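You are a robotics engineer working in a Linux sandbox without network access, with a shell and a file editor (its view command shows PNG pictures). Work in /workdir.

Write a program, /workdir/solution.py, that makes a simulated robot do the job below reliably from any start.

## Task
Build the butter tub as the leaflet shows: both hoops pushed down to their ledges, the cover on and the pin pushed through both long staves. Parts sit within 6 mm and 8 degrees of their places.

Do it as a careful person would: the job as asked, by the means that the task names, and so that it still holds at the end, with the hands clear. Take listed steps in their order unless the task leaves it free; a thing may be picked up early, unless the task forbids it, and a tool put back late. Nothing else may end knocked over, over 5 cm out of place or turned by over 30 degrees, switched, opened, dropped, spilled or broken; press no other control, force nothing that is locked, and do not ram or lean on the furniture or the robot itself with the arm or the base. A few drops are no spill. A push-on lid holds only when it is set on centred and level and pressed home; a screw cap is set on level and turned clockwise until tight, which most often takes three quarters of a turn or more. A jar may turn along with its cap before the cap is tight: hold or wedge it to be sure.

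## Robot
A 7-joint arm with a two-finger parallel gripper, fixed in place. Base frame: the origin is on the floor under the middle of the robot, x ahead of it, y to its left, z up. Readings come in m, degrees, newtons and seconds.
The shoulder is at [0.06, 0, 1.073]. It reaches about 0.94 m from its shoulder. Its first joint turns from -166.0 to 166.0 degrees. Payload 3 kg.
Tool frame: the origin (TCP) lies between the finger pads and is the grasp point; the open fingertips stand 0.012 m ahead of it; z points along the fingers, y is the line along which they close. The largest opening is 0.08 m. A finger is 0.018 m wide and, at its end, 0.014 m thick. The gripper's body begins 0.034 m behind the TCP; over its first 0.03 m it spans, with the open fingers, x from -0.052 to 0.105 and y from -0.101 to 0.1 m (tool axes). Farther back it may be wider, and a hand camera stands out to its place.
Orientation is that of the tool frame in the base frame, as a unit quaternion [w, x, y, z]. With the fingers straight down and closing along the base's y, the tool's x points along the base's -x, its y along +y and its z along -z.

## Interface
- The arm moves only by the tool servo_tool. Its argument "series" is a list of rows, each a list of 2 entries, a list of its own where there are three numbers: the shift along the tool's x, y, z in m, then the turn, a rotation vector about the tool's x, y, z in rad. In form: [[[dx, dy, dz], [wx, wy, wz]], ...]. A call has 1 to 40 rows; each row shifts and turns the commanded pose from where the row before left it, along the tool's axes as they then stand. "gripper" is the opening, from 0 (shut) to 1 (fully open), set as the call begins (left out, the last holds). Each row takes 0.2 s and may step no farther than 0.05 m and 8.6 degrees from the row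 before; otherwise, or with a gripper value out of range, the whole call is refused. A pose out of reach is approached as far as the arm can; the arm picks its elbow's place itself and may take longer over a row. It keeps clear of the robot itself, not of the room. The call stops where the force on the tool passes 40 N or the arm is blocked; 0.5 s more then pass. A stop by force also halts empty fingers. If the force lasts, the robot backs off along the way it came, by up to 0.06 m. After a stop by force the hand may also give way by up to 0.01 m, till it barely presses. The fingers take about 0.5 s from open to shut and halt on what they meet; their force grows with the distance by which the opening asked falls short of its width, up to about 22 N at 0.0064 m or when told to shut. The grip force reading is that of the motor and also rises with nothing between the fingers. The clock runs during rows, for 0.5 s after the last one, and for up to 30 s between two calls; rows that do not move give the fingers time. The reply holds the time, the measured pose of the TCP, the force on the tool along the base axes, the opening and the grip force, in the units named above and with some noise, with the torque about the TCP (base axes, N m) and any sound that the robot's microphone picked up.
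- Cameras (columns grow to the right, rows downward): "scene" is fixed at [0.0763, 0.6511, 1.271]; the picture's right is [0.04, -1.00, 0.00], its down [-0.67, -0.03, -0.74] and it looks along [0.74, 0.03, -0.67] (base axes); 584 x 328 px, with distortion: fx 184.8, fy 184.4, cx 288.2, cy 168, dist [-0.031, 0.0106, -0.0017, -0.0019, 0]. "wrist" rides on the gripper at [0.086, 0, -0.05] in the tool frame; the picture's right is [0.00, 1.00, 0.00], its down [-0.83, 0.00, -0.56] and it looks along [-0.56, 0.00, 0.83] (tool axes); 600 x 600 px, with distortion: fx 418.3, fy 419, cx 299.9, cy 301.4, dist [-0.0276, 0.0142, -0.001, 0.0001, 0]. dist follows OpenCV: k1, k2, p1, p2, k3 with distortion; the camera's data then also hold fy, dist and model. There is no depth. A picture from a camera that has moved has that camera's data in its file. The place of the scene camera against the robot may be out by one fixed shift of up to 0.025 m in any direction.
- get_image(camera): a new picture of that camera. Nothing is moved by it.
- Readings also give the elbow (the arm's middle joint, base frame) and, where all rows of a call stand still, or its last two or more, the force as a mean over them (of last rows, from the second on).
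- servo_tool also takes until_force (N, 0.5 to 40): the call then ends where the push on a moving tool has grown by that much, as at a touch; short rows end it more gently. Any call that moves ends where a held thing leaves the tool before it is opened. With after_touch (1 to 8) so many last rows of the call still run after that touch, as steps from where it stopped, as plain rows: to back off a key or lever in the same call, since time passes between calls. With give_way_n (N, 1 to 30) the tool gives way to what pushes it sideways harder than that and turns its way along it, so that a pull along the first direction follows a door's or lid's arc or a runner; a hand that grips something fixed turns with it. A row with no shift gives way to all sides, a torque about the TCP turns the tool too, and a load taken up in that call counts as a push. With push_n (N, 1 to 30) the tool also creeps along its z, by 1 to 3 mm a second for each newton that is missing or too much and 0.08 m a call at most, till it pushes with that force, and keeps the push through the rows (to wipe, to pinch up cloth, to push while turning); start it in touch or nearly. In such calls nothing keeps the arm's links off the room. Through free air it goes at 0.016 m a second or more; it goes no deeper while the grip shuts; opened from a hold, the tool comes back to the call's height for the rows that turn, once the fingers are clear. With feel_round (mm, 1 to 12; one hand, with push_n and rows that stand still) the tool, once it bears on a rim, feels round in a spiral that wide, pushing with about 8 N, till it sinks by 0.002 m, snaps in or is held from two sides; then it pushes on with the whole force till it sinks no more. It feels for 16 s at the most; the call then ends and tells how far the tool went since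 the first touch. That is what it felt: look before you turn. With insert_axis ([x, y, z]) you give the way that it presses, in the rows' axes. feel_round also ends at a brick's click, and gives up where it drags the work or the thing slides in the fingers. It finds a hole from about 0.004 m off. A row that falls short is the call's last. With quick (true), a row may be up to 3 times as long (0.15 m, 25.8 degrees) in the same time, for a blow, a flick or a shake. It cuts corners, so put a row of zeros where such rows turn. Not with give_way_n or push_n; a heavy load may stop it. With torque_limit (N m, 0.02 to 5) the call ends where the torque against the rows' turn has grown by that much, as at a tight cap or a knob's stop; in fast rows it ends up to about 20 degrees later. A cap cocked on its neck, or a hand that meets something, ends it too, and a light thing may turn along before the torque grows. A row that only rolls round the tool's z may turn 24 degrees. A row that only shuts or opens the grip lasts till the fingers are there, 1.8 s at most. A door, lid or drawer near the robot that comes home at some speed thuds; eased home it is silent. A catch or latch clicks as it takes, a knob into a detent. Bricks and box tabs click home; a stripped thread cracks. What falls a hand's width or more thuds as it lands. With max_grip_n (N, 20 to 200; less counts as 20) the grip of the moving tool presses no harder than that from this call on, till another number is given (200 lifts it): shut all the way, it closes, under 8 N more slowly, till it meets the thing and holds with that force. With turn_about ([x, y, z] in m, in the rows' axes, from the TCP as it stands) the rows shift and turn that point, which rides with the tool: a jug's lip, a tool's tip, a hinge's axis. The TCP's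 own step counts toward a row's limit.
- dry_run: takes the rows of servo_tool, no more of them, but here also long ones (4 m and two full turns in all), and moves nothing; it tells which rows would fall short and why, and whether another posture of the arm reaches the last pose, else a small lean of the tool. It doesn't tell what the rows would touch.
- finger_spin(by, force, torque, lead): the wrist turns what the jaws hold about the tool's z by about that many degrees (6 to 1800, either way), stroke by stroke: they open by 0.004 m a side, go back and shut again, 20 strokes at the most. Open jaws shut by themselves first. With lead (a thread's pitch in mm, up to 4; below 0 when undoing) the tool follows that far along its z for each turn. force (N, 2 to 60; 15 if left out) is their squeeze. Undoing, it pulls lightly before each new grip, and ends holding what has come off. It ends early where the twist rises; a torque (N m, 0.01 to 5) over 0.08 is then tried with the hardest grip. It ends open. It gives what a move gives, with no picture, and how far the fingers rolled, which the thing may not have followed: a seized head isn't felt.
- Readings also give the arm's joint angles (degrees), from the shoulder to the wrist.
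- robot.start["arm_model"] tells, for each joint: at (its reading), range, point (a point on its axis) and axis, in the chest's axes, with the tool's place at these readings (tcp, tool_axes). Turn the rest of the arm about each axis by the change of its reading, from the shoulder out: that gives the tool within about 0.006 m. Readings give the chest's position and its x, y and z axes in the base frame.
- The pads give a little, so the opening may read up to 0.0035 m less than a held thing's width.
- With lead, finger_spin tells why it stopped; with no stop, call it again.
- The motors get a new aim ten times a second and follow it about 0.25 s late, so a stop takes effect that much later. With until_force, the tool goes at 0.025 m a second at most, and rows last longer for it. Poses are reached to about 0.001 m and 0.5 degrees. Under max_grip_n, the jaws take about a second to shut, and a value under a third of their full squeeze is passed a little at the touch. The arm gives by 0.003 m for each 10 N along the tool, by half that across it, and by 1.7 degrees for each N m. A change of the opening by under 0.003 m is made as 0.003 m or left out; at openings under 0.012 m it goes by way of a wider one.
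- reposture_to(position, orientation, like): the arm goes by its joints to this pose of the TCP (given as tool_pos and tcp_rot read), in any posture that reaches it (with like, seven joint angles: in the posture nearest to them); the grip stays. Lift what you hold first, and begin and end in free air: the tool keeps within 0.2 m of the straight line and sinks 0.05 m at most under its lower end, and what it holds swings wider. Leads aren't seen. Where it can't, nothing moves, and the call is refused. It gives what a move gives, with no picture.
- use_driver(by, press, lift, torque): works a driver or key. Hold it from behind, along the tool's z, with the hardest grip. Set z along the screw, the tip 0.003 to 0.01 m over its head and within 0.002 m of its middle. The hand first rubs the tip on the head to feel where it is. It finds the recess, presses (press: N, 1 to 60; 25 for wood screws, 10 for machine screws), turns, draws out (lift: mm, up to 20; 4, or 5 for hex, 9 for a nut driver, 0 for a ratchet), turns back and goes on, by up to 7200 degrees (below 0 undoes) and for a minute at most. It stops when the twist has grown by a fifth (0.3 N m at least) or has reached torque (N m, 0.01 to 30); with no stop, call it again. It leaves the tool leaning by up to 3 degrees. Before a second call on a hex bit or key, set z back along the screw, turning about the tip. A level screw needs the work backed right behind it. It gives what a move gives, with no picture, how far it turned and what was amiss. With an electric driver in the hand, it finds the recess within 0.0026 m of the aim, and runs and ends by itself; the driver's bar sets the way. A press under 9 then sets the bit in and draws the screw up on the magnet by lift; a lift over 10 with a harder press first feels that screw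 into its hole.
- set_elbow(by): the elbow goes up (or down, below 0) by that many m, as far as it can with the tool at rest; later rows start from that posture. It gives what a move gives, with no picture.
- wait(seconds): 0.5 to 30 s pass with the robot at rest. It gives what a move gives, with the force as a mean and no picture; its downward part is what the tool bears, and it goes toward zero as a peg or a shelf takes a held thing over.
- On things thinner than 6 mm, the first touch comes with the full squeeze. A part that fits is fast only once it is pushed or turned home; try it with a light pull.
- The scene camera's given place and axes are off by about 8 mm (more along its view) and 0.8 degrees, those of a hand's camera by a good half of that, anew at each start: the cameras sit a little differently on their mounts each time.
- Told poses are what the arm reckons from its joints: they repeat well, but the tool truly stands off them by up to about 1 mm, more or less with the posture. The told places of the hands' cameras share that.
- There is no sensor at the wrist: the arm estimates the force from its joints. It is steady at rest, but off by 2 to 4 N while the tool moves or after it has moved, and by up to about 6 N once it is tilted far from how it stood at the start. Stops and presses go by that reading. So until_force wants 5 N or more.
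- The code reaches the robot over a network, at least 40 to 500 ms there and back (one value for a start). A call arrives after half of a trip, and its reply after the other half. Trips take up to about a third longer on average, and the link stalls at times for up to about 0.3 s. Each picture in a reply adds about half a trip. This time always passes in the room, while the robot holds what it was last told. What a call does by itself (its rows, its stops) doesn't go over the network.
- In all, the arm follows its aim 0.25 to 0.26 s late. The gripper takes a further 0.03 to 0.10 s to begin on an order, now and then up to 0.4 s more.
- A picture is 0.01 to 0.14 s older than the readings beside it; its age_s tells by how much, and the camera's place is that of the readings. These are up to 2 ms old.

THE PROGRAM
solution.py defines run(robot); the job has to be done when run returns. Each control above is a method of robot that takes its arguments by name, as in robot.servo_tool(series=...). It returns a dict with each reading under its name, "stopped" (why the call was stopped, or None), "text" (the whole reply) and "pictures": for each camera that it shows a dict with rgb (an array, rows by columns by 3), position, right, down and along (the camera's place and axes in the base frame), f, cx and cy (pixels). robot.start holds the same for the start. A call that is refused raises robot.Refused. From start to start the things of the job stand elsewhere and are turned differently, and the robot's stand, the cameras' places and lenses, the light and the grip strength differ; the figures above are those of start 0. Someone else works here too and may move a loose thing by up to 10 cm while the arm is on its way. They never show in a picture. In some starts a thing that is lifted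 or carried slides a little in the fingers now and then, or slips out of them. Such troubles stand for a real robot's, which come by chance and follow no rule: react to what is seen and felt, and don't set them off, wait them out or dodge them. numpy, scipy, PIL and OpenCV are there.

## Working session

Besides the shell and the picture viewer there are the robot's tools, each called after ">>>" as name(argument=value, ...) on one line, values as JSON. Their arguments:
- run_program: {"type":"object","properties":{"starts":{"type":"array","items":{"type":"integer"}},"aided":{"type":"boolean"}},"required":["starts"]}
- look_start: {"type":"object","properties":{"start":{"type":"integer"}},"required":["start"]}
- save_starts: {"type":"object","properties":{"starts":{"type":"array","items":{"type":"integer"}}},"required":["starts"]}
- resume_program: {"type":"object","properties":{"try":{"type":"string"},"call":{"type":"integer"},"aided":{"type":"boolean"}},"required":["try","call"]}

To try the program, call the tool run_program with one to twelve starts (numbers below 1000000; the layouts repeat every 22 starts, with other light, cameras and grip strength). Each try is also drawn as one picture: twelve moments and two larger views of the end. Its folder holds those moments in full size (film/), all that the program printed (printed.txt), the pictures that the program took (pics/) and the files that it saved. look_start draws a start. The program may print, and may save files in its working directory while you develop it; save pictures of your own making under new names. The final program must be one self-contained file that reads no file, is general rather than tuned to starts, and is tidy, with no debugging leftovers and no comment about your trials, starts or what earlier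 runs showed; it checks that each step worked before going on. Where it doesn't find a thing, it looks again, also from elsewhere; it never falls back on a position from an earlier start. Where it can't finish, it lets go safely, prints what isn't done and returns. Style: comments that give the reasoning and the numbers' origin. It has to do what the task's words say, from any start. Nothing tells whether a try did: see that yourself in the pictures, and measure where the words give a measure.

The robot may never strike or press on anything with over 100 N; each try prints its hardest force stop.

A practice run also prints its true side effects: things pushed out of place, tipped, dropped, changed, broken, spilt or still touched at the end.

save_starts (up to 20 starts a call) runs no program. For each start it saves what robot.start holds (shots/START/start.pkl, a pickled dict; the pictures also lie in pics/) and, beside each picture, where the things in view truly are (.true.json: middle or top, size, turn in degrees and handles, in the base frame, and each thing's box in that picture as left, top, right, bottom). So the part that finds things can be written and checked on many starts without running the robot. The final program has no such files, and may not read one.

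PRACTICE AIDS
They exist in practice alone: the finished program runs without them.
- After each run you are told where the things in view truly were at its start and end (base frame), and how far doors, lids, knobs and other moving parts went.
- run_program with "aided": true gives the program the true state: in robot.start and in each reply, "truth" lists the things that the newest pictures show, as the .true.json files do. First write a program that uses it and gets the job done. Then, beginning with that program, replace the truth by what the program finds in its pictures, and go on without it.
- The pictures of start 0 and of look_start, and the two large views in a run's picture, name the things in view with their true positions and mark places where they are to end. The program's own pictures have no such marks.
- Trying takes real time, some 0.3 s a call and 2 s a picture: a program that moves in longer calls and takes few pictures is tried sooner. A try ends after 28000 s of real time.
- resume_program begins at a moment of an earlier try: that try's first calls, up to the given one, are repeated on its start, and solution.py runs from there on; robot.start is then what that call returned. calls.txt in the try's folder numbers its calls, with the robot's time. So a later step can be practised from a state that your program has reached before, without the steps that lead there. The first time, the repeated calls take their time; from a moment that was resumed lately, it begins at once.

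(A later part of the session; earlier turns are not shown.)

View /workdir/pics/a.png

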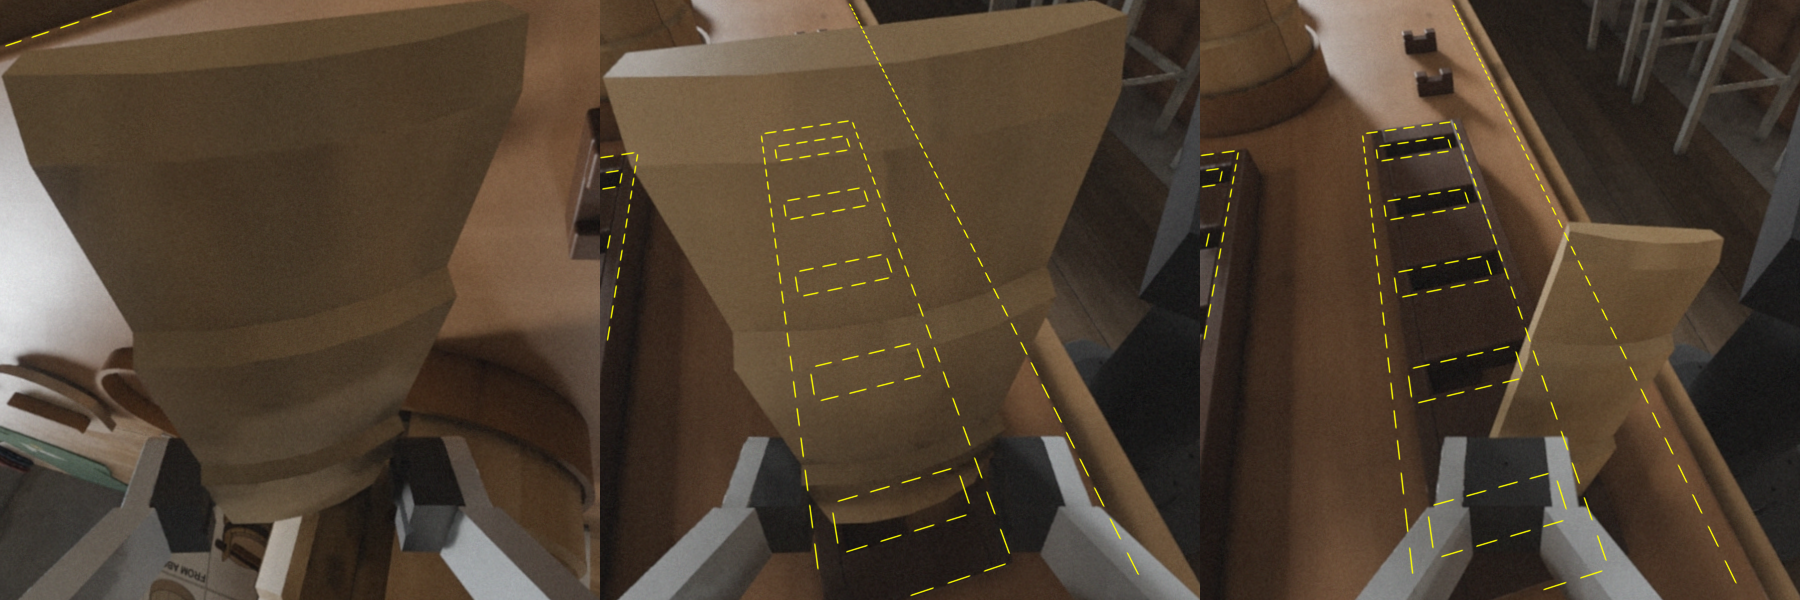

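```bash
cd /workdir/dev; wc -l src/*.py; cat src/86_hand.py
```

```text
   186 src/10_geometry.py
   219 src/20_parts.py
   145 src/30_arm.py
   327 src/40_vision.py
   476 src/50_finding.py
   193 src/60_motion.py
   424 src/70_scene.py
   322 src/80_grasps.py
   244 src/82_places.py
   162 src/84_plans.py
   302 src/86_hand.py
   154 src/90_job.py
  3154 total
# ------------------------------------------------------------------ handling the parts


class Hand:
    """Takes, carries, sets down and slides parts. Each step is checked by touch or by sight."""

    def __init__(self, scene):
        self.scene, self.arm = scene, scene.arm
        self.part = self.grip = self.width = None       # what it holds, and that part's pose in the tool frame

    @property
    def boxes(self):
        held = placed(self.grip, self.part.shape.boxes) if self.part else NO_BOXES
        return np.concatenate([hand_boxes(self.arm.opening), held])

    def go(self, q, goal):
        travel(self.arm, q, goal, self.boxes, self.scene.obstacles(self.part))

    def back_out(self):
        """If the hand stands so tightly that no way up is clear, it feels its way to where there is the most room."""
        arm, tool, obstacles = self.arm, self.boxes, self.scene.obstacles(self.part)
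        if room_on_way(arm.q, tool, obstacles) > 0.02 or len(ways_up(arm.q, tool, obstacles)) > 1:
            return
        steps = [rise * UP + 0.06 * level_dir(a * DEG) for rise in (0.02, 0.1) for a in range(0, 360, 45)] + [0.1 * UP]
        ways = [follow(arm.q, between(arm.T, shifted(arm.T, step), 0.02, 1)) for step in steps]
        merits = [-np.inf if way is None else room_on_way(way[-1], tool, obstacles) + 3 * room_on_way(way, tool, obstacles)
                  for way in ways]
        arm.feel(shifted(arm.T, steps[np.argmax(merits)]), force=8)

    def glance(self, part, views):
        """A last look, for someone may have moved the part meanwhile. Gives the small motion by which its pose changed."""
        scene, view, before = self.scene, self.arm.picture(), part.T
        here = scene.refit(part, [view], (4, 3, 2))
        if here.shown > 150 and (here.score < 0.3 or norm(here.middle - part.middle) > 6 * MM):
            scene.views = []
            raise Trouble(f"the {part.shape.name} seems to have moved")
        part.T = scene.refit(part, views + [view], (3, 2, 2)).T
        scene.views = []
        return part.T @ inv(before)

    def take(self, part, hold, views):
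        arm = self.arm
        opening = opening_for(hold.width, PLAY)
        arm.grip(opening)
        # A symmetric part is from now on reckoned in the turn for which the grasp was planned.
        part.failed, part.T = [inv(hold.T) @ part.T @ T for T in part.failed], hold.T
        goal = hold.T @ hold.grasp
        part.failed.append(hold.grasp)      # till it has been set down well
        self.go(hold.q_empty, shifted(goal, hold.way))
        goal = self.glance(part, views) @ goal
        # Where the bite is small, the fingertips go on till they feel what the part lies on.
        deeper = 2.5 * MM * hold.shallow
        arm.servo(shifted(goal, hold.way))
        if arm.feel(goal, shifted(goal, -deeper * UP)) < deeper + 2.5 * MM:
            arm.grip(0)
            self.width = hold.width
            if self.is_gripping():
                self.part, self.grip = part, inv(arm.T) @ part.T
                return self.lift(hold)
            arm.grip(opening)
        arm.feel(shifted(goal, hold.way), force=15)
        raise Trouble(f"the fingers did not get hold of the {part.shape.name}")

    def is_gripping(self):
        # The pads give by up to 3.5 mm.
        return max(self.width - 5 * MM, 0.35 * self.width) < self.arm.opening < self.width + 2.5 * MM

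    def lift(self, hold):
        """Lift the part free, and see that it still sits well enough in the fingers to be carried."""
        arm, part, start, way, gripped = self.arm, self.part, self.arm.T, hold.laden[-1], self.grip
        if arm.feel(shifted(start, 0.3 * way), force=14) > 4 * MM and self.is_gripping():
            arm.servo(start)
            self.let_go(hold.way)
            raise Trouble(f"the {part.shape.name} is caught on something")
        arm.servo(shifted(start, way), step=0.015)
        if not self.measure():
            arm.feel(start, force=6)
            self.let_go(hold.way)
            self.scene.look_round(part.middle)
            raise Trouble(f"the {part.shape.name} was not to be seen in the fingers")
        if apart(inv(gripped), inv(self.grip))[0] > 6 * MM and point_gaps(arm.T[None, :3, 3], part.boxes).min() > 3 * MM:
            raise Trouble(f"the {part.shape.name} has slid to the ends of the fingers")

    def measure(self):
        """See how the part sits in the fingers, for it may slide or swing. Gives the view, if it shows that."""
        arm, part, view = self.arm, self.part, self.arm.picture(with_fingers=True)
        if not self.is_gripping():
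            self.part = None
            self.scene.forget(part)
            self.let_go(0.03 * UP)
            self.scene.look_round(arm.T[:3, 3], 0.16)
            raise Trouble(f"the {part.shape.name} slipped out of the fingers")
        cover = np.concatenate([placed(arm.T, grown(fingers(arm.opening + MM), -0.5 * MM)), solid(self.scene.built.values())])
        held = held_pose(part.shape, arm.T, self.grip, view, cover)
        if held:
            if part.shape is PIN:       # its roll cannot be seen
                held.T = pose(axes(held.T[:3, 2], (arm.T @ self.grip)[:3, 0]), held.T[:3, 3])
            self.grip, part.T = inv(arm.T) @ held.T, held.T
        return held and view

    def best_drop(self, places):
        """The best hold in which the part, as it sits in the fingers, can be brought to one of the places; or None."""
        arm, obstacles = self.arm, self.scene.obstacles(self.part)
        grasp = Grasps(inv(self.grip)[None], np.array([self.width]), np.zeros(1), np.zeros(1), np.zeros(1, bool))
        for squeeze in (0, 1.5 * MM, 3 * MM):
            ends = drops(self.part.shape, grasp, places, obstacles, squeeze)
            for hold in ends:       # once the hand is there, it had better stay
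                hold.cost -= close_to(shifted(hold.T, hold.laden[-1]), arm.T @ self.grip, 0.03, 15 * DEG)
            for _ in range(6):
                plan = cheapest([ends], obstacles)
                if not plan:
                    break
                if route(arm.q, plan[0].q_laden, self.boxes, obstacles) is not None:
                    return plan[0]
                ends.remove(plan[0])
        return None

    def bring(self, places):
        """Carry the part to where the way into the best of the places begins; gives the hold and a view from there.

        If it has slid on the way, the hand may have to stand otherwise, so that is planned anew.
        """
        for allowed in (2, 2, 4, 5):
            grip, hold = self.grip, self.best_drop(places)
            if not hold:
                break
            try:
                self.go(hold.q_laden, shifted(hold.T @ hold.grasp, hold.laden[-1]))
            finally:
                view = self.measure()
            if not view:
                break
            if close_to(grip, self.grip, allowed * MM, allowed * DEG):
                return hold, view
        raise Trouble(f"held as it is, the {self.part.shape.name} cannot be put there")

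    def put(self, places):
        """Set the part down in one of the places, and let go once it is felt to rest there. Gives the place."""
        arm, part = self.arm, self.part
        # If it catches on an edge, it tries a little to each side.
        for aside in ((0, 0), (0, 0), (1.5, 0), (-1.5, 0), (0, 1.5), (0, -1.5)):
            hold, view = self.bring(places)
            place, places = hold.place, [hold.place]
            if place.frame is self.scene.board:
                self.scene.refit_board([view], self.in_front())
            elif not self.sees_tub(view):
                raise Trouble("the tub is not where it was")
            if self.enter(place, pose(p=(*np.multiply(aside, MM), 0)) @ inv(place.T) @ hold.T):
                part.T, part.failed, part.slides = arm.T @ self.grip, [], []
                self.let_go(hold.way)
                return place
        self.scene.misses.append(places[0].T[:3, 3])
        raise Trouble(f"the {part.shape.name} does not go in")

    def in_front(self):
        """The boxes of the fingers and the held part, which hide some of the camera's view."""
        self.part.T = self.arm.T @ self.grip
        return grown(np.concatenate([placed(self.arm.T, fingers(self.arm.opening)), self.part.boxes]), MM)

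    def sees_tub(self, view):
        return self.scene.refit_tub([view], self.in_front())

    def enter(self, place, local):
        """Lead the held part to this pose in the place's frame. If it does not get there, lead it out again and give False."""
        arm, back = self.arm, unit(place.entry[0])
        offsets, passed, start = place.entry[::-1] + [np.zeros(3)], [arm.aim], place.frame.middle
        for leg in list(zip(offsets, offsets[1:])) if place.watched else [offsets]:
            last, grip = leg[-1] is offsets[-1], self.grip
            way = [shifted(place.T @ local @ inv(grip), offset) for offset in leg]
            arm.feel(*way, shifted(way[-1], -last * place.beyond * back), force=place.force if last else 6, step=0.004)
            passed += way
            off = arm.T[:3, 3] - way[-1][:3, 3]
            if dot(off, back) > place.slack or norm(np.cross(off, back)) > 3 * MM or not self.is_gripping():
                break
            view = place.watched and self.measure()
            if view and not (self.sees_tub(view) and dot(start - place.frame.middle, back) < 3 * MM
                             and close_to(grip, self.grip, 5 * MM, 4 * DEG)):
                break
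        else:
            return True
        arm.feel(*[T for T in passed[:0:-1] if dot(T[:3, 3] - arm.T[:3, 3], back) > -MM], passed[0], force=15)
        return False

    def put_anyhow(self):
        """However the part may hang, lower it over the roomiest spot in reach till it touches, and let go."""
        arm, scene = self.arm, self.scene
        x, y = np.meshgrid(np.arange(-0.36, 0.37, 0.03), np.arange(-0.15, 0.06, 0.03))
        spots = apply(scene.board.T, np.c_[x.ravel(), y.ravel(), 0 * x.ravel()])
        tall = boxes_of(p for p in scene.parts(self.part) if p is scene.tub or p.middle[2] > scene.floor + 0.05)
        low = np.concatenate([scene.board.boxes[1:], boxes_of(scene.parts(self.part, scene.board))])
        merit = (np.minimum(point_gaps(spots, np.concatenate([scene.clutter, tall])).min(1), 0.2)
                 + np.minimum(point_gaps(spots, low).min(1), 0.1)
                 - np.maximum(0, out_from_shoulder(spots) - 0.62) - 0.1 * norm(spots - arm.T[:3, 3], axis=1))
        spot = spots[merit.argmax()]
        above = pose(axes(-UP, arm.T[:3, 0] - arm.T[:3, 2]), spot + 0.2 * UP)
        try:
            options = np.concatenate([postures(above @ pose(rot(2, a * DEG)))[:1] for a in range(0, 360, 45)])
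            q = options[np.abs(options - arm.q).max(1).argmin()]
            self.go(q, tool_pose(q))
        finally:
            arm.feel(shifted(arm.T, (spot[2] + 0.012 - arm.T[2, 3]) * UP), force=6)
            scene.forget(self.part)
            self.let_go(0.06 * UP)
        scene.look_round(spot)

    def let_go(self, way):
        self.arm.grip(opening_for(self.width, RELEASE))
        self.part = None
        self.arm.feel(shifted(self.arm.aim, way), force=15)

    def withdraw(self):
        """End with an empty hand, clear of the work."""
        if self.part:
            self.put_anyhow()
        if self.scene.board:
            self.scene.rise()

    def straighten(self, stave, place):
        """Close the fingers round the top of a leaning stave, where that top belongs."""
        arm, play = self.arm, 0.013
        grasps = grasps_of(stave.shape)
        grasps = grasps[(grasps.width < 9 * MM) & (grasps.T[:, 2, 2] < -0.97)]
        obstacles = self.scene.obstacles(stave)
        plan = cheapest([holds(place.T, grasps, play, [MM * UP], obstacles)], obstacles)
        if plan:
            goal, self.width = place.T @ plan[0].grasp, plan[0].width
            arm.grip(opening_for(self.width, play))
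            self.go(plan[0].q_empty, shifted(goal, plan[0].way))
            if arm.feel(goal) < 2.5 * MM:
                arm.grip(0)
                stave.T = place.T
            self.let_go(plan[0].way)

    def push_hoop(self, shape, sides):
        """Push a hoop down from one of these sides. Gives how far over its ledge it stays, or None if there is no way."""
        arm, found = self.arm, pushing_way(self.scene, shape, sides)
        if not found:
            return None
        q, above, home = found
        arm.grip(0)
        self.go(q, above)
        arm.feel(shifted(home, -7 * MM * UP), force=10, step=0.004)
        height = arm.T[2, 3] - home[2, 3] + 1.5 * MM        # the pads and the ledge give by that much
        arm.servo(above)
        return height

    def slide(self, move, views):
        """Press the shut fingertips on a lying part, whose pads grip better than wood on wood, and slide it."""
        arm, part = self.arm, move.part
        part.slides.append(move.end)
        found = finger_path(self.scene, part, move.motions)
        if not found:
            raise Trouble(f"the fingers cannot get at the {part.shape.name} to slide it")
        q, path = found
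        arm.grip(0)
        self.go(q, shifted(path[0], 0.04 * UP))
        self.glance(part, views)
        arm.feel(shifted(path[0], -7 * MM * UP), force=6, step=0.004)
        height = arm.T[2, 3] - path[0, 2, 3]
        if abs(height) < 6 * MM:
            if move.sinks:
                arm.servo(rest=3, push_n=8)
                arm.servo(*shifted(path[1:], height * UP), step=0.003, turn=2 * DEG, push_n=8)
            else:
                # The arm gives by 3 mm for each 10 N, so this presses with about 8 N.
                arm.servo(shifted(path[0], (height - 2 * MM) * UP))
                arm.feel(*shifted(path[1:], (height - 2 * MM) * UP), force=15)
        arm.aim = arm.T
        done = norm((arm.T[:3, 3] - path[-1, :3, 3])[:2]) < 0.01
        part.T = move.end if done else pose(arm.T[:3, :3], np.r_[arm.T[:2, 3], path[0, 2, 3]]) @ inv(path[0]) @ part.T
        arm.servo(shifted(arm.T, 0.04 * UP))


def held_pose(shape, tool, grip, view, cover):
    """The held part as fitted to one view, from its last grip and from ways in which it may have slipped; or None."""
    def attempt(T, reaches):
        return rate(fit(Part(shape, T), [view], cover, reaches, LOOSE / 4), [view], cover)

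    def slipped(swings, tilts, shifts):
        return np.array([tool @ pose(rot(1, swing * DEG) @ rot(0, tilt * DEG), (x * MM, 0, z * MM)) @ grip
                         for swing, tilt, (x, z) in product(swings, tilts, shifts)])

    def likeliest(guesses, count):
        i = np.flatnonzero(shape.crease)[::2]
        along = shape.along[i] @ np.swapaxes(guesses[:, :3, :3], 1, 2)
        value, shown = view.evidence(apply(guesses, shape.points[i]), along, view.broad_edges())
        merit = np.minimum(value, 1).sum(1) / (shown.sum(1) + 0.3 * len(i))
        return [attempt(T, (8, 5, 3, 2, 2)) for T in guesses[np.argsort(-merit)[:count]]]

    def best(fits, least):
        # The part has to lie between the pads.
        fits = [f for f in fits if f.score > least and point_gaps(apply(tool, [0.008 * UP]), f.boxes).min() < 0.011]
        return likeliest_fit(fits, tool @ grip)

    close = [attempt(tool @ grip, reaches) for reaches in ((4, 3, 2, 2), (12, 8, 5, 3, 2, 2))]
    if not best(close, 0.66):
        down = -tool[2, [0, 2]]
        shifts = [d * down + step for d in range(0, 25, 3) for step in ((0, 0), (3, 0), (-3, 0), (0, 3), (0, -3))]
        close += likeliest(slipped(range(-9, 10, 3), range(-8, 9, 2), shifts), 20)
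    ticks = np.arange(-15, 16, 3)
    return (best(close, 0.55) or best(likeliest(slipped(np.arange(-90, 91, 2.5), [0], list(product(ticks, ticks))), 15), 0.6)
            or best(close, 0.45) or best([f for f in close if apart(f.T, tool @ grip)[0] < 2 * MM], 0.3))
```

```bash
cd /workdir/dev; cat src/90_job.py src/82_places.py
```

```text
# ------------------------------------------------------------------ the job


class Job:
    def __init__(self, robot):
        self.arm = Arm(robot)
        self.scene = Scene(self.arm)
        self.hand = Hand(self.scene)

    def make(self, move, goals):
        """Make a planned move from what a close look shows. Gives the place that the part went to, if it was carried."""
        scene, hand, part = self.scene, self.hand, move.part
        views = scene.check(part)
        if move.plan is None:
            hand.slide(move, views)
            scene.check(part)
            return None
        place = move.plan[1].place
        places = [goal for goal in goals if goal.name == place.name] or [place]
        move = carry(scene, part, places)
        if not move:
            raise Trouble(f"seen closely, the {part.shape.name} cannot be taken as planned")
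        hand.take(part, move.plan[0], views)
        return hand.put(places)

    def at_a_loss(self, shape):
        """With no move to make, look closely at the parts of this kind, for they may be false finds, and then everywhere."""
        for part in [p for p in self.scene.loose if p.shape is shape]:
            part.failed, part.slides = part.failed[-1:], part.slides[-1:]
            self.scene.check(part)
        self.scene.look_everywhere()
        raise Trouble(f"no {shape.name} can be taken")

    def recover(self):
        """After a trouble, what the hand holds is put somewhere safe, and the tub is looked at anew."""
        scene, hand = self.scene, self.hand
        hand.back_out()
        if not hand.part:
            return
        for choose in (stations, lying_places):
            if hand.part:
                places = choose(scene, hand.part)
                for place in places:
                    place.cost += 10 * norm(place.T[:3, 3] - hand.part.middle)
                with reported():
                    hand.put(places)
        if hand.part:
            hand.put_anyhow()
        self.check_tub()

    def check_tub(self):
        """Look whether the staves stand in their places; in doubt, look again from all sides."""
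        scene = self.scene
        scene.sort_out()
        views = scene.look_into_tub()
        doubtful = scene.review_tub(views, 0.3) and LIGHT_HOOP not in scene.built
        if doubtful or not all(scene.update(scene.built[shape], views) for shape in (COVER, PIN) if shape in scene.built):
            scene.look_round(scene.tub.middle)
        scene.sort_out()

    def straighten_staves(self):
        """A stave that leans inward by over 2.5 degrees is in its neighbour's way, so it is set upright."""
        scene = self.scene
        for k, stave in scene.built.items():
            place = groove_place(scene, k, 0.7)
            if apply(inv(place.T) @ stave.T, stave.shape.height * UP)[0] < -0.045 * stave.shape.height:
                self.hand.straighten(stave, place)

    def next_stave(self):
        """One move toward the next stave of the leaflet: the two long ones, those at the back, those in front.

        Of the short ones, those beside a long one come first, while their other side is still free.
        """
        scene = self.scene
        empty = [k for k in (0, 5, 1, 4, 2, 3, 6, 9, 7, 8) if k not in scene.built]
        shape = stave_for(empty[0])
        goals = [place for k in (empty[:1] if shape is SHORT else empty) if stave_for(k) is shape
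                 for place in groove_places(scene, k)]
        move = (not scene.built and clearing_move(scene)) or next_move(scene, shape, goals)
        place = self.make(move or self.at_a_loss(shape), goals)
        if place and place.name is not None:
            self.check_tub()
            self.straighten_staves()

    def fit_part(self, shape):
        """One move toward putting a hoop, the cover or the pin on the tub."""
        scene = self.scene
        if shape is PIN:
            scene.look_at_holes()
        goals = final_places(scene, shape)
        if self.make(next_move(scene, shape, goals) or self.at_a_loss(shape), goals) in goals:
            self.check_tub()

    def push_hoop(self, shape):
        """A hoop that is pushed on one side locks, so it is pushed from four sides in turn, till it is felt on its ledge on all."""
        scene, heights = self.scene, []
        for sides in 3 * [(234, 252, 270), (54, 72, 90), (306, 288, 270), (126, 108, 90)]:
            heights.append(self.hand.push_hoop(shape, sides))
            felt = [height for height in heights[-4:] if height is not None]
            if len(heights) >= 4 and felt and max(felt) < 2.5 * MM:
                break
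        else:
            raise Trouble(f"the {shape.name} does not go down to its ledge")
        if max(felt) < -4 * MM:
            scene.forget(scene.built[shape])
            scene.look_round(scene.tub.middle)
            raise Trouble(f"the {shape.name} is not on the tub")
        scene.pushed.add(shape)
        for k in range(10):
            scene.built[k].T = groove_place(scene, k, HOOPED_LEAN).T
        self.check_tub()

    def steps_left(self):
        """What the leaflet still asks for, in its order: the words for each step and the way to get on with it."""
        scene = self.scene
        steps = [("finding the parts", scene.survey, self.scene.surveyed),
                 ("the staves", self.next_stave, all(k in scene.built for k in range(10)))]
        for shape in HOOPS + (COVER, PIN):
            steps.append((f"putting the {shape.name} on", partial(self.fit_part, shape), shape in scene.built))
            if shape in HOOPS:
                steps.append((f"pushing the {shape.name} down", partial(self.push_hoop, shape), shape in scene.pushed))
        return [(words, step) for words, step, done in steps if not done]

    def build(self):
        """The job takes some 30 moves. It is given up after 200, or after 25 without progress."""
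        best, idle = np.inf, 0
        for _ in range(200):
            left = self.steps_left()
            still = len(left) - len(self.scene.built)
            best, idle = min(best, still), (idle + 1) * (still >= best)
            if not left or idle > 25:
                break
            with reported():
                left[0][1]()
            with reported():
                self.recover()


@contextmanager
def reported():
    """Whatever goes wrong in a step is told, and the job goes on from a new look."""
    try:
        yield
    except Exception as trouble:
        print(f"{type(trouble).__name__}: {trouble}.")


def run(robot):
    job = Job(robot)
    job.build()
    with reported():
        job.hand.withdraw()
    left = [words for words, _ in job.steps_left()]
    print(f"Not done: {', '.join(left)}." if left else "The tub is built.")
# ------------------------------------------------------------------ places, and sliding what cannot be gripped

BOARD_AREA = np.array([(-430, -215), (430, 115)]) * MM
TABLE_AREA = np.array([(-570, -232), (560, 260)]) * MM      # what there is of the table round the board
SHORT_TOP, LONG_TOP = GROOVE_FLOOR + SHORT.height, GROOVE_FLOOR + LONG.height
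# Heights over the board: the hoops' lower rims on their ledges, the cover's plug within the staves.
HOME = {LIGHT_HOOP: 0.059, DARK_HOOP: 0.102, COVER: SHORT_TOP - 8 * MM}


def within(points, area, margin=0.0):
    return ((points[..., :2] > area[0] + margin) & (points[..., :2] < area[1] - margin)).all(-1)


def groove_place(scene, k, out=0.0, aside=0.0, along=0.0):
    """The k-th of ten places round the tub, leaning by so many degrees and shifted along the groove.

    The stave comes from outside, where its bevels have room, but steeply: then it wedges
    its neighbours aside, whereas a level push would slide the tub.
    """
    turn = k * 36 * DEG
    local = pose(rot(2, turn + along / GROOVE_RADIUS)) @ pose(p=(GROOVE_RADIUS, 0, GROOVE_FLOOR))
    local = local @ nudged(np.eye(4), np.array([7, 0, 12]) * MM, np.array([0, 0, 0, -aside, out, 0]) * DEG)
    outside = 0.08 * UP + 0.016 * level_dir(turn)
    return Place(scene.tub, local, [0.028 * UP, outside, outside + 0.01 * UP], 0.05 * out, name=k)


def groove_places(scene, k):
    """A stave that leans outward rights itself when let go; one that leans inward may stay so.

    It goes midway between two neighbours, and keeps 0.9 of the joint's 1.4 mm from a single one.
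    Next to a long stave, a lean out and away from it makes room for the hand's body.
    """
    offsets = {side: apply(inv(groove_place(scene, j).T) @ scene.built[j].T, 0.1 * UP)[1]
               for side, j in ((-1, (k - 1) % 10), (1, (k + 1) % 10)) if j in scene.built}
    along = (np.mean(list(offsets.values())) if len(offsets) == 2
             else sum(side * min(0, side * offset + 0.5 * MM) for side, offset in offsets.items()))
    away = {1: 1, 4: -1}.get(k % 5)
    return [groove_place(scene, k, 0.7, 0, along)] + ([groove_place(scene, k, 2, away, along)] if away and len(offsets) < 2 else [])


def final_places(scene, shape):
    """Where a hoop, the cover or the pin is let go. The tub slides before the arm feels a level push, so their way in is watched."""
    def on_long_staves(*point):
        return [apply(inv(scene.tub.T) @ scene.built[k].T, np.array(point) * MM) for k in (0, 5)]

    if shape is PIN:
        # Along the line between the two holes, till the head is 1.5 mm from the stave.
        # The tip meets them 143 and 27 mm before that. The hand looks just past each, so that a miss hardly moves the tub.
        near, far = on_long_staves(8, 0, HOLE_HEIGHT / MM)
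        back = unit(near - far)
        return [Place(scene.tub, pose(axes(back, -UP), near - 0.1435 * back), [d * MM * back for d in (11, 21, 40, 85, 125, 137, 158)],
                      name=shape, slack=3 * MM, beyond=0, watched=True)]
    # The cover ends pressed home. A hoop is led over the short staves till the inner finger is about to meet them.
    end = HOME[shape] if shape is COVER else SHORT_TOP - 6 * MM
    shorts = np.mean([apply(inv(scene.tub.T) @ scene.built[k].T, SHORT.height * UP) for k in range(10)], 0) * [1, 1, 0]
    tops = on_long_staves(0, 0, LONG.height / MM)
    entry = [np.mean(tops, 0) * [1, 1, 0] - shorts + (LONG_TOP + height - end) * UP for height in (-0.014, 0.012)]
    return [Place(scene.tub, pose(axes(UP, tops[0] - tops[1]), shorts + end * UP), entry, name=shape, slack=3 * MM, watched=True,
                  **({"beyond": 7 * MM, "force": 15} if shape is COVER else {"beyond": 0}))]


def pushing_way(scene, shape, sides):
    """A posture over a hoop and the tool's poses down to its ledge, from the first of these sides that has room; or None.

    The shut fingers lie along the hoop, with their inner edge 3.6 mm in from its rim and so 1 mm off
    the staves. The hand leans out so that its body clears them too.
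    """
    obstacles = scene.obstacles(*(p for p in scene.built.values() if p.shape is not LONG))
    for side, lean in product(sides, np.array([15, 22]) * DEG):
        R = axes((-np.sin(lean), 0, -np.cos(lean)), (1, 0, 0))
        edge = np.array([shape.radius - 1.35 * MM, 0, HOME[shape] + 0.017 + 3.6 * MM * np.tan(lean)])
        home = scene.tub.T @ pose(rot(2, side * DEG)) @ pose(R, edge - R @ (-9 * MM, 0, 12 * MM))
        above = shifted(home, (SHORT_TOP + 0.035 - edge[2]) * UP)
        way = between(above, shifted(home, -7 * MM * UP), 0.015, 1)
        if gaps(placed(way, hand_boxes(0.0)), obstacles).min() > 2 * MM:
            for q in few_postures(above):
                down = follow(q, way)
                if down is not None and gaps(link_boxes(down), obstacles).min() > LINK_ROOM:
                    return q, above, home
    return None


def place_of(scene, part):
    """The name of the place that a part is in, or None. A hoop has its place once it is round the long staves."""
    shape, T = part.shape, inv(scene.tub.T) @ part.T
    if shape in STAVES:
        k = int(round(heading(T[:3, 3]) / (36 * DEG))) % 10
        there = close_to(part.T, groove_place(scene, k).T, 5 * MM, 7 * DEG)
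        return k if there and shape is stave_for(k) else None
    if shape is PIN:
        ends = apply(T, [(0, 0, 0), (0, 0, 0.145)]) - (GROOVE_FLOOR + HOLE_HEIGHT) * UP
        there = norm(ends[:, 1:], axis=1).max() < 0.01 and abs(ends[1, 0] - 0.064) < 5 * MM and ends[0, 0] < -0.07
    elif shape is COVER:
        there = norm(T[:3, 3] - HOME[shape] * UP) < 4 * MM and T[2, 2] > np.cos(4 * DEG)
    else:
        there = norm(T[:2, 3]) < 0.012 and HOME[shape] - 0.01 < T[2, 3] < LONG_TOP - 0.005 and T[2, 2] > np.cos(20 * DEG)
    return shape if there else None


def finished_tub(scene):
    """The boxes of all ten staves in their places."""
    return boxes_of([Part(stave_for(k), groove_place(scene, k).T) for k in range(10)])


def is_free(place, part, scene, margin):
    """Whether the loose parts leave room for this part in the place and on its way in."""
    others = np.concatenate([scene.clutter, boxes_of([p for p in scene.loose if p is not part])])
    poses = shifted(place.T, np.array([np.zeros(3)] + place.entry))
    return gaps(placed(poses, part.shape.boxes), others).min() > margin


def slot_places(scene, part):
    """The free slots of the racks: a stave stands in one while the hand takes a new grip.

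    It is hardly pressed down there, since that would squeeze it out of a shallow grip.
    """
    places = [Place(scene.board, pose(rot(2, turn), (x * MM, y * MM, 0)) @ pose(p=(-7 * MM, 0, 0)), [0.045 * UP], 1.0, beyond=MM)
              for x, y, turn in product(RACK_SLOTS, RACK_ROWS, (0, np.pi))]
    places = [place for place in places if is_free(place, part, scene, 7 * MM)]
    lying = [p.middle for p in scene.loose if p is not part and p.shape in STAVES and p.T[2, 2] < 0.9]
    for place in places:        # a stave that stands is in the way of those that lie near
        place.cost += sum(0.15 * np.exp(-norm((middle - place.T[:3, 3])[:2]) / 0.08) for middle in lying)
        place.cost += 6 * max(0, out_from_shoulder(place.T[:3, 3]) - 0.66)
        place.cost += sum(norm(miss - place.T[:3, 3]) < 0.03 for miss in scene.misses)
    return places


def resting(shape, flat_down=True):
    """The pose of a part that lies on the plane z = 0 with its middle over the origin and its length along x."""
    if shape is PIN:                            # on its head and its tip
        R, support = rot(1, 88 * DEG), (9.9, 0, 145)
    elif shape in STAVES and flat_down:
        R, support = axes((1, 0, 0), UP), (0, 0, 0)
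    elif shape in STAVES:                       # on its thickest step and its top
        R, support = rot(1, 90 * DEG + np.arctan(6 * MM / (shape.height - 0.057))), (14, 0, 52)
    else:
        R, support = np.eye(3), (0, 0, 0)
    return pose(R, -np.r_[(R @ shape.middle)[:2], (R @ support)[2] * MM])


def lying_places(scene, part, avoid=()):
    """Roomy places to lay a part on the board, in good reach, clear of the tub and far from the points to avoid."""
    shape, board = part.shape, scene.board
    x, y = np.meshgrid(np.arange(-0.41, 0.42, 0.025), np.arange(-0.2, 0.11, 0.025))
    spots = np.c_[x.ravel(), y.ravel(), 0 * x.ravel()]
    spots = spots[norm(spots - apply(inv(board.T), scene.tub.T[:3, 3]), axis=1) > 0.15]
    others = np.concatenate([scene.clutter, board.boxes[1:], boxes_of(scene.parts(part, board)), finished_tub(scene)])
    reach = out_from_shoulder(apply(board.T, spots))
    base = 2 * np.abs(reach - 0.55) + 8 * np.maximum(0, 0.43 - reach)
    for point in [*avoid, *scene.misses]:
        base += np.exp(-norm((apply(board.T, spots) - point)[:, :2], axis=1) / 0.08)
    places = []
    turns = np.arange(1 if shape in HOOPS else 12) * 30 * DEG
    for flat_down, turn in product((True, False)[:1 + (shape in STAVES)], turns):
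        local = pose(rot(2, turn), spots) @ resting(shape, flat_down)
        room = gaps(placed(board.T @ local, shape.boxes), others, 0.045).min(1)
        on_board = within(apply(local, shape.points[::5]), BOARD_AREA, -6 * MM).all(1)
        cost = np.where(on_board & (room > 7 * MM), base + 20 * (0.045 - room), np.inf)
        for _ in range(2):
            k = cost.argmin()
            if cost[k] < np.inf:
                places.append(Place(board, local[k], [0.05 * UP], 2 + cost[k], slack=0.015, lying=True))
                cost[norm(spots - spots[k], axis=1) < 0.08] = np.inf
    return sorted(places, key=lambda place: place.cost)


def slides(scene, part):
    """Level slides that bring a lying part to where the fingers have room beside it, the shortest first.

    Each is the run of motions on its way, the pose in which the part should come to lie, and whether it sinks on the way.
    """
    shape, board = part.shape, scene.board
    lie = resting(shape, part.T[2, 0] > 0)
    length = 0 if shape is COVER else 2
    yaw = heading(board.T[:3, :3].T @ part.T[:3, length])
    steps = [np.zeros(3)] + [d * MM * level_dir(a) for d in (12, 24, 38, 55, 80, 115, 160, 220)
                             for a in np.r_[np.arange(0, 360, 22.5 if d < 50 else 11.25) * DEG, yaw, yaw + np.pi]]
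    # The part turns evenly on its way, or mostly at the end, where it may have more room.
    turns = [(0, 1)] + [(sign * a * DEG, lag) for a in (10, 22, 38, 55, 72, 90) for sign in (-1, 1) for lag in (1, 3)]
    steps, (turns, lags) = np.repeat(steps, len(turns), 0), np.tile(turns, (len(steps), 1)).T
    spots = apply(inv(board.T), part.middle) * [1, 1, 0] + steps
    ends = pose(rot(2, yaw + turns), spots) @ lie
    rim = apply(ends, shape.points[::5])
    # It has to end with its middle well on the board, or wholly on the table.
    on_board = within(spots, BOARD_AREA, 0.024) & (part.middle[2] > board.T[2, 3] + 2 * MM)
    on_table = ~within(rim, BOARD_AREA, -2 * MM).any(1) & within(rim, TABLE_AREA).all(1)
    ends = board.T @ shifted(ends, -BOARD_THICKNESS * on_table[:, None] * UP)
    others = scene.parts(part)
    standing = np.concatenate([scene.clutter, boxes_of([p for p in others if p is not board]), board.boxes[1:]])
    live = np.flatnonzero(on_board | on_table)
    live = live[gaps(placed(ends[live], shape.boxes), standing).min(1) > MM]

    def motions(which, share):
        R = rot(2, share ** lags[which] * turns[which])
        shift = (1 - (1 - share) ** lags[which])[..., None] * steps[which]
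        return pose(R, part.middle - R @ part.middle + shift @ board.T[:3, :3].T)

    fixed = np.concatenate([solid(others), scene.tub.boxes])
    least = min(gaps(placed(part.T, shape.core), fixed).min() - 0.7 * MM, MM)
    for share in (0.1, 0.2, 0.35, 0.5, 0.65, 0.8, 0.9, 1):
        live = live[gaps(placed(motions(live, share) @ part.T, shape.core), fixed).min(1) > least]
    # The room for the fingers beside the best few places along its length.
    sides = np.array([box((x - 11, x + 11), (side * 24, side * 45), (3, 40))
                      for x in np.linspace(-0.7, 0.7, 5) * shape.size / MM for side in (-1, 1)])
    frames = board.T @ pose(rot(2, yaw + turns[live]), spots[live] - BOARD_THICKNESS * on_table[live, None] * UP)
    room = gaps(placed(frames, sides), np.concatenate([standing, board.boxes[:1]]), 0.02)
    room = np.sort(room.reshape(len(live), 5, 2).min(2), 1)[:, -3:]
    # The hand can lean along the part, so one that points at the robot may lie 0.1 m farther out.
    outward = (frames[:, :3, 3] - SHOULDER) * [1, 1, 0]
    reach = norm(outward, axis=1) - 0.1 * np.abs(dot(unit(outward), frames[:, :3, 0]))
    cost = (norm(steps[live], axis=1) / 0.1 + np.abs(turns[live]) / (50 * DEG) + 0.15 * lags[live] + 0.5 * (room < 2 * MM).sum(1)
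            + 6 * np.maximum(0, reach - 0.64) + 60 * np.maximum(0, reach - 0.77))
    for k in live[np.argsort(np.where(room[:, -1] > 2 * MM, cost, np.inf))[:(room[:, -1] > 2 * MM).sum()]]:
        yield motions(k, np.linspace(0, 1, 13)), ends[k], abs(apply(ends[k], shape.middle)[2] - part.middle[2]) > 2 * MM


def finger_path(scene, part, motions):
    """A posture over the part and the tool's poses by which the shut fingertips press on it and slide it; or None."""
    shape = part.shape
    if shape in STAVES and part.T[2, 0] > 0:
        points = [(14, 0, 30), (11, 0, 75), (8, 0, shape.height / MM - 17)]
    elif shape in STAVES:                       # between the two places on which it rests
        points = [(0, 0, z) for z in np.linspace(66, shape.height / MM - 22, 3)]
    else:
        points = [(x, 0, 32) for x in (-22, 0, 22)] if shape is COVER else [(0, 0, z) for z in (40, 90, 158)]
    points = apply(part.T, np.array(points) * MM) + (shape is PIN) * np.outer((5, 5, 9.9), UP) * MM
    length = unit(part.T[:3, 0 if shape is COVER else 2] * [1, 1, 0])
    # Pressed where it moves the most, the part turns with the fingers.
    turns = abs(to_rotvec(motions[-1, :3, :3])[2]) > DEG
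    order = np.argsort(-norm(apply(motions[-1], points) - points, axis=1)) if turns else (1, 0, 2)
    tool, obstacles = hand_boxes(0.0), scene.obstacles(part)
    for lean, point, across in product((0, 18, -18, 32, -32, 44, -44), points[list(order)], (0, 180, 90, 270, 45, 135, 225, 315)):
        closing = rot(2, across * DEG) @ length
        way = from_rotvec(lean * DEG * closing) @ -UP
        side = np.cross(closing, way)
        path = motions @ pose(axes(way, side), point - 0.012 * way + 9 * MM * np.sign(np.round(side[2], 3)) * side)
        above = shifted(path[0], 0.04 * UP)
        poses = np.concatenate([between(above, path[0], 0.02, 1), path, [shifted(path[-1], 0.04 * UP)]])
        if in_reach(poses).all() and gaps(placed(poses, tool), obstacles).min() > 1.5 * MM:
            for q in few_postures(above):
                run = follow(q, poses)
                if run is not None and gaps(link_boxes(run), obstacles).min() > LINK_ROOM:
                    return q, path
    return None
```

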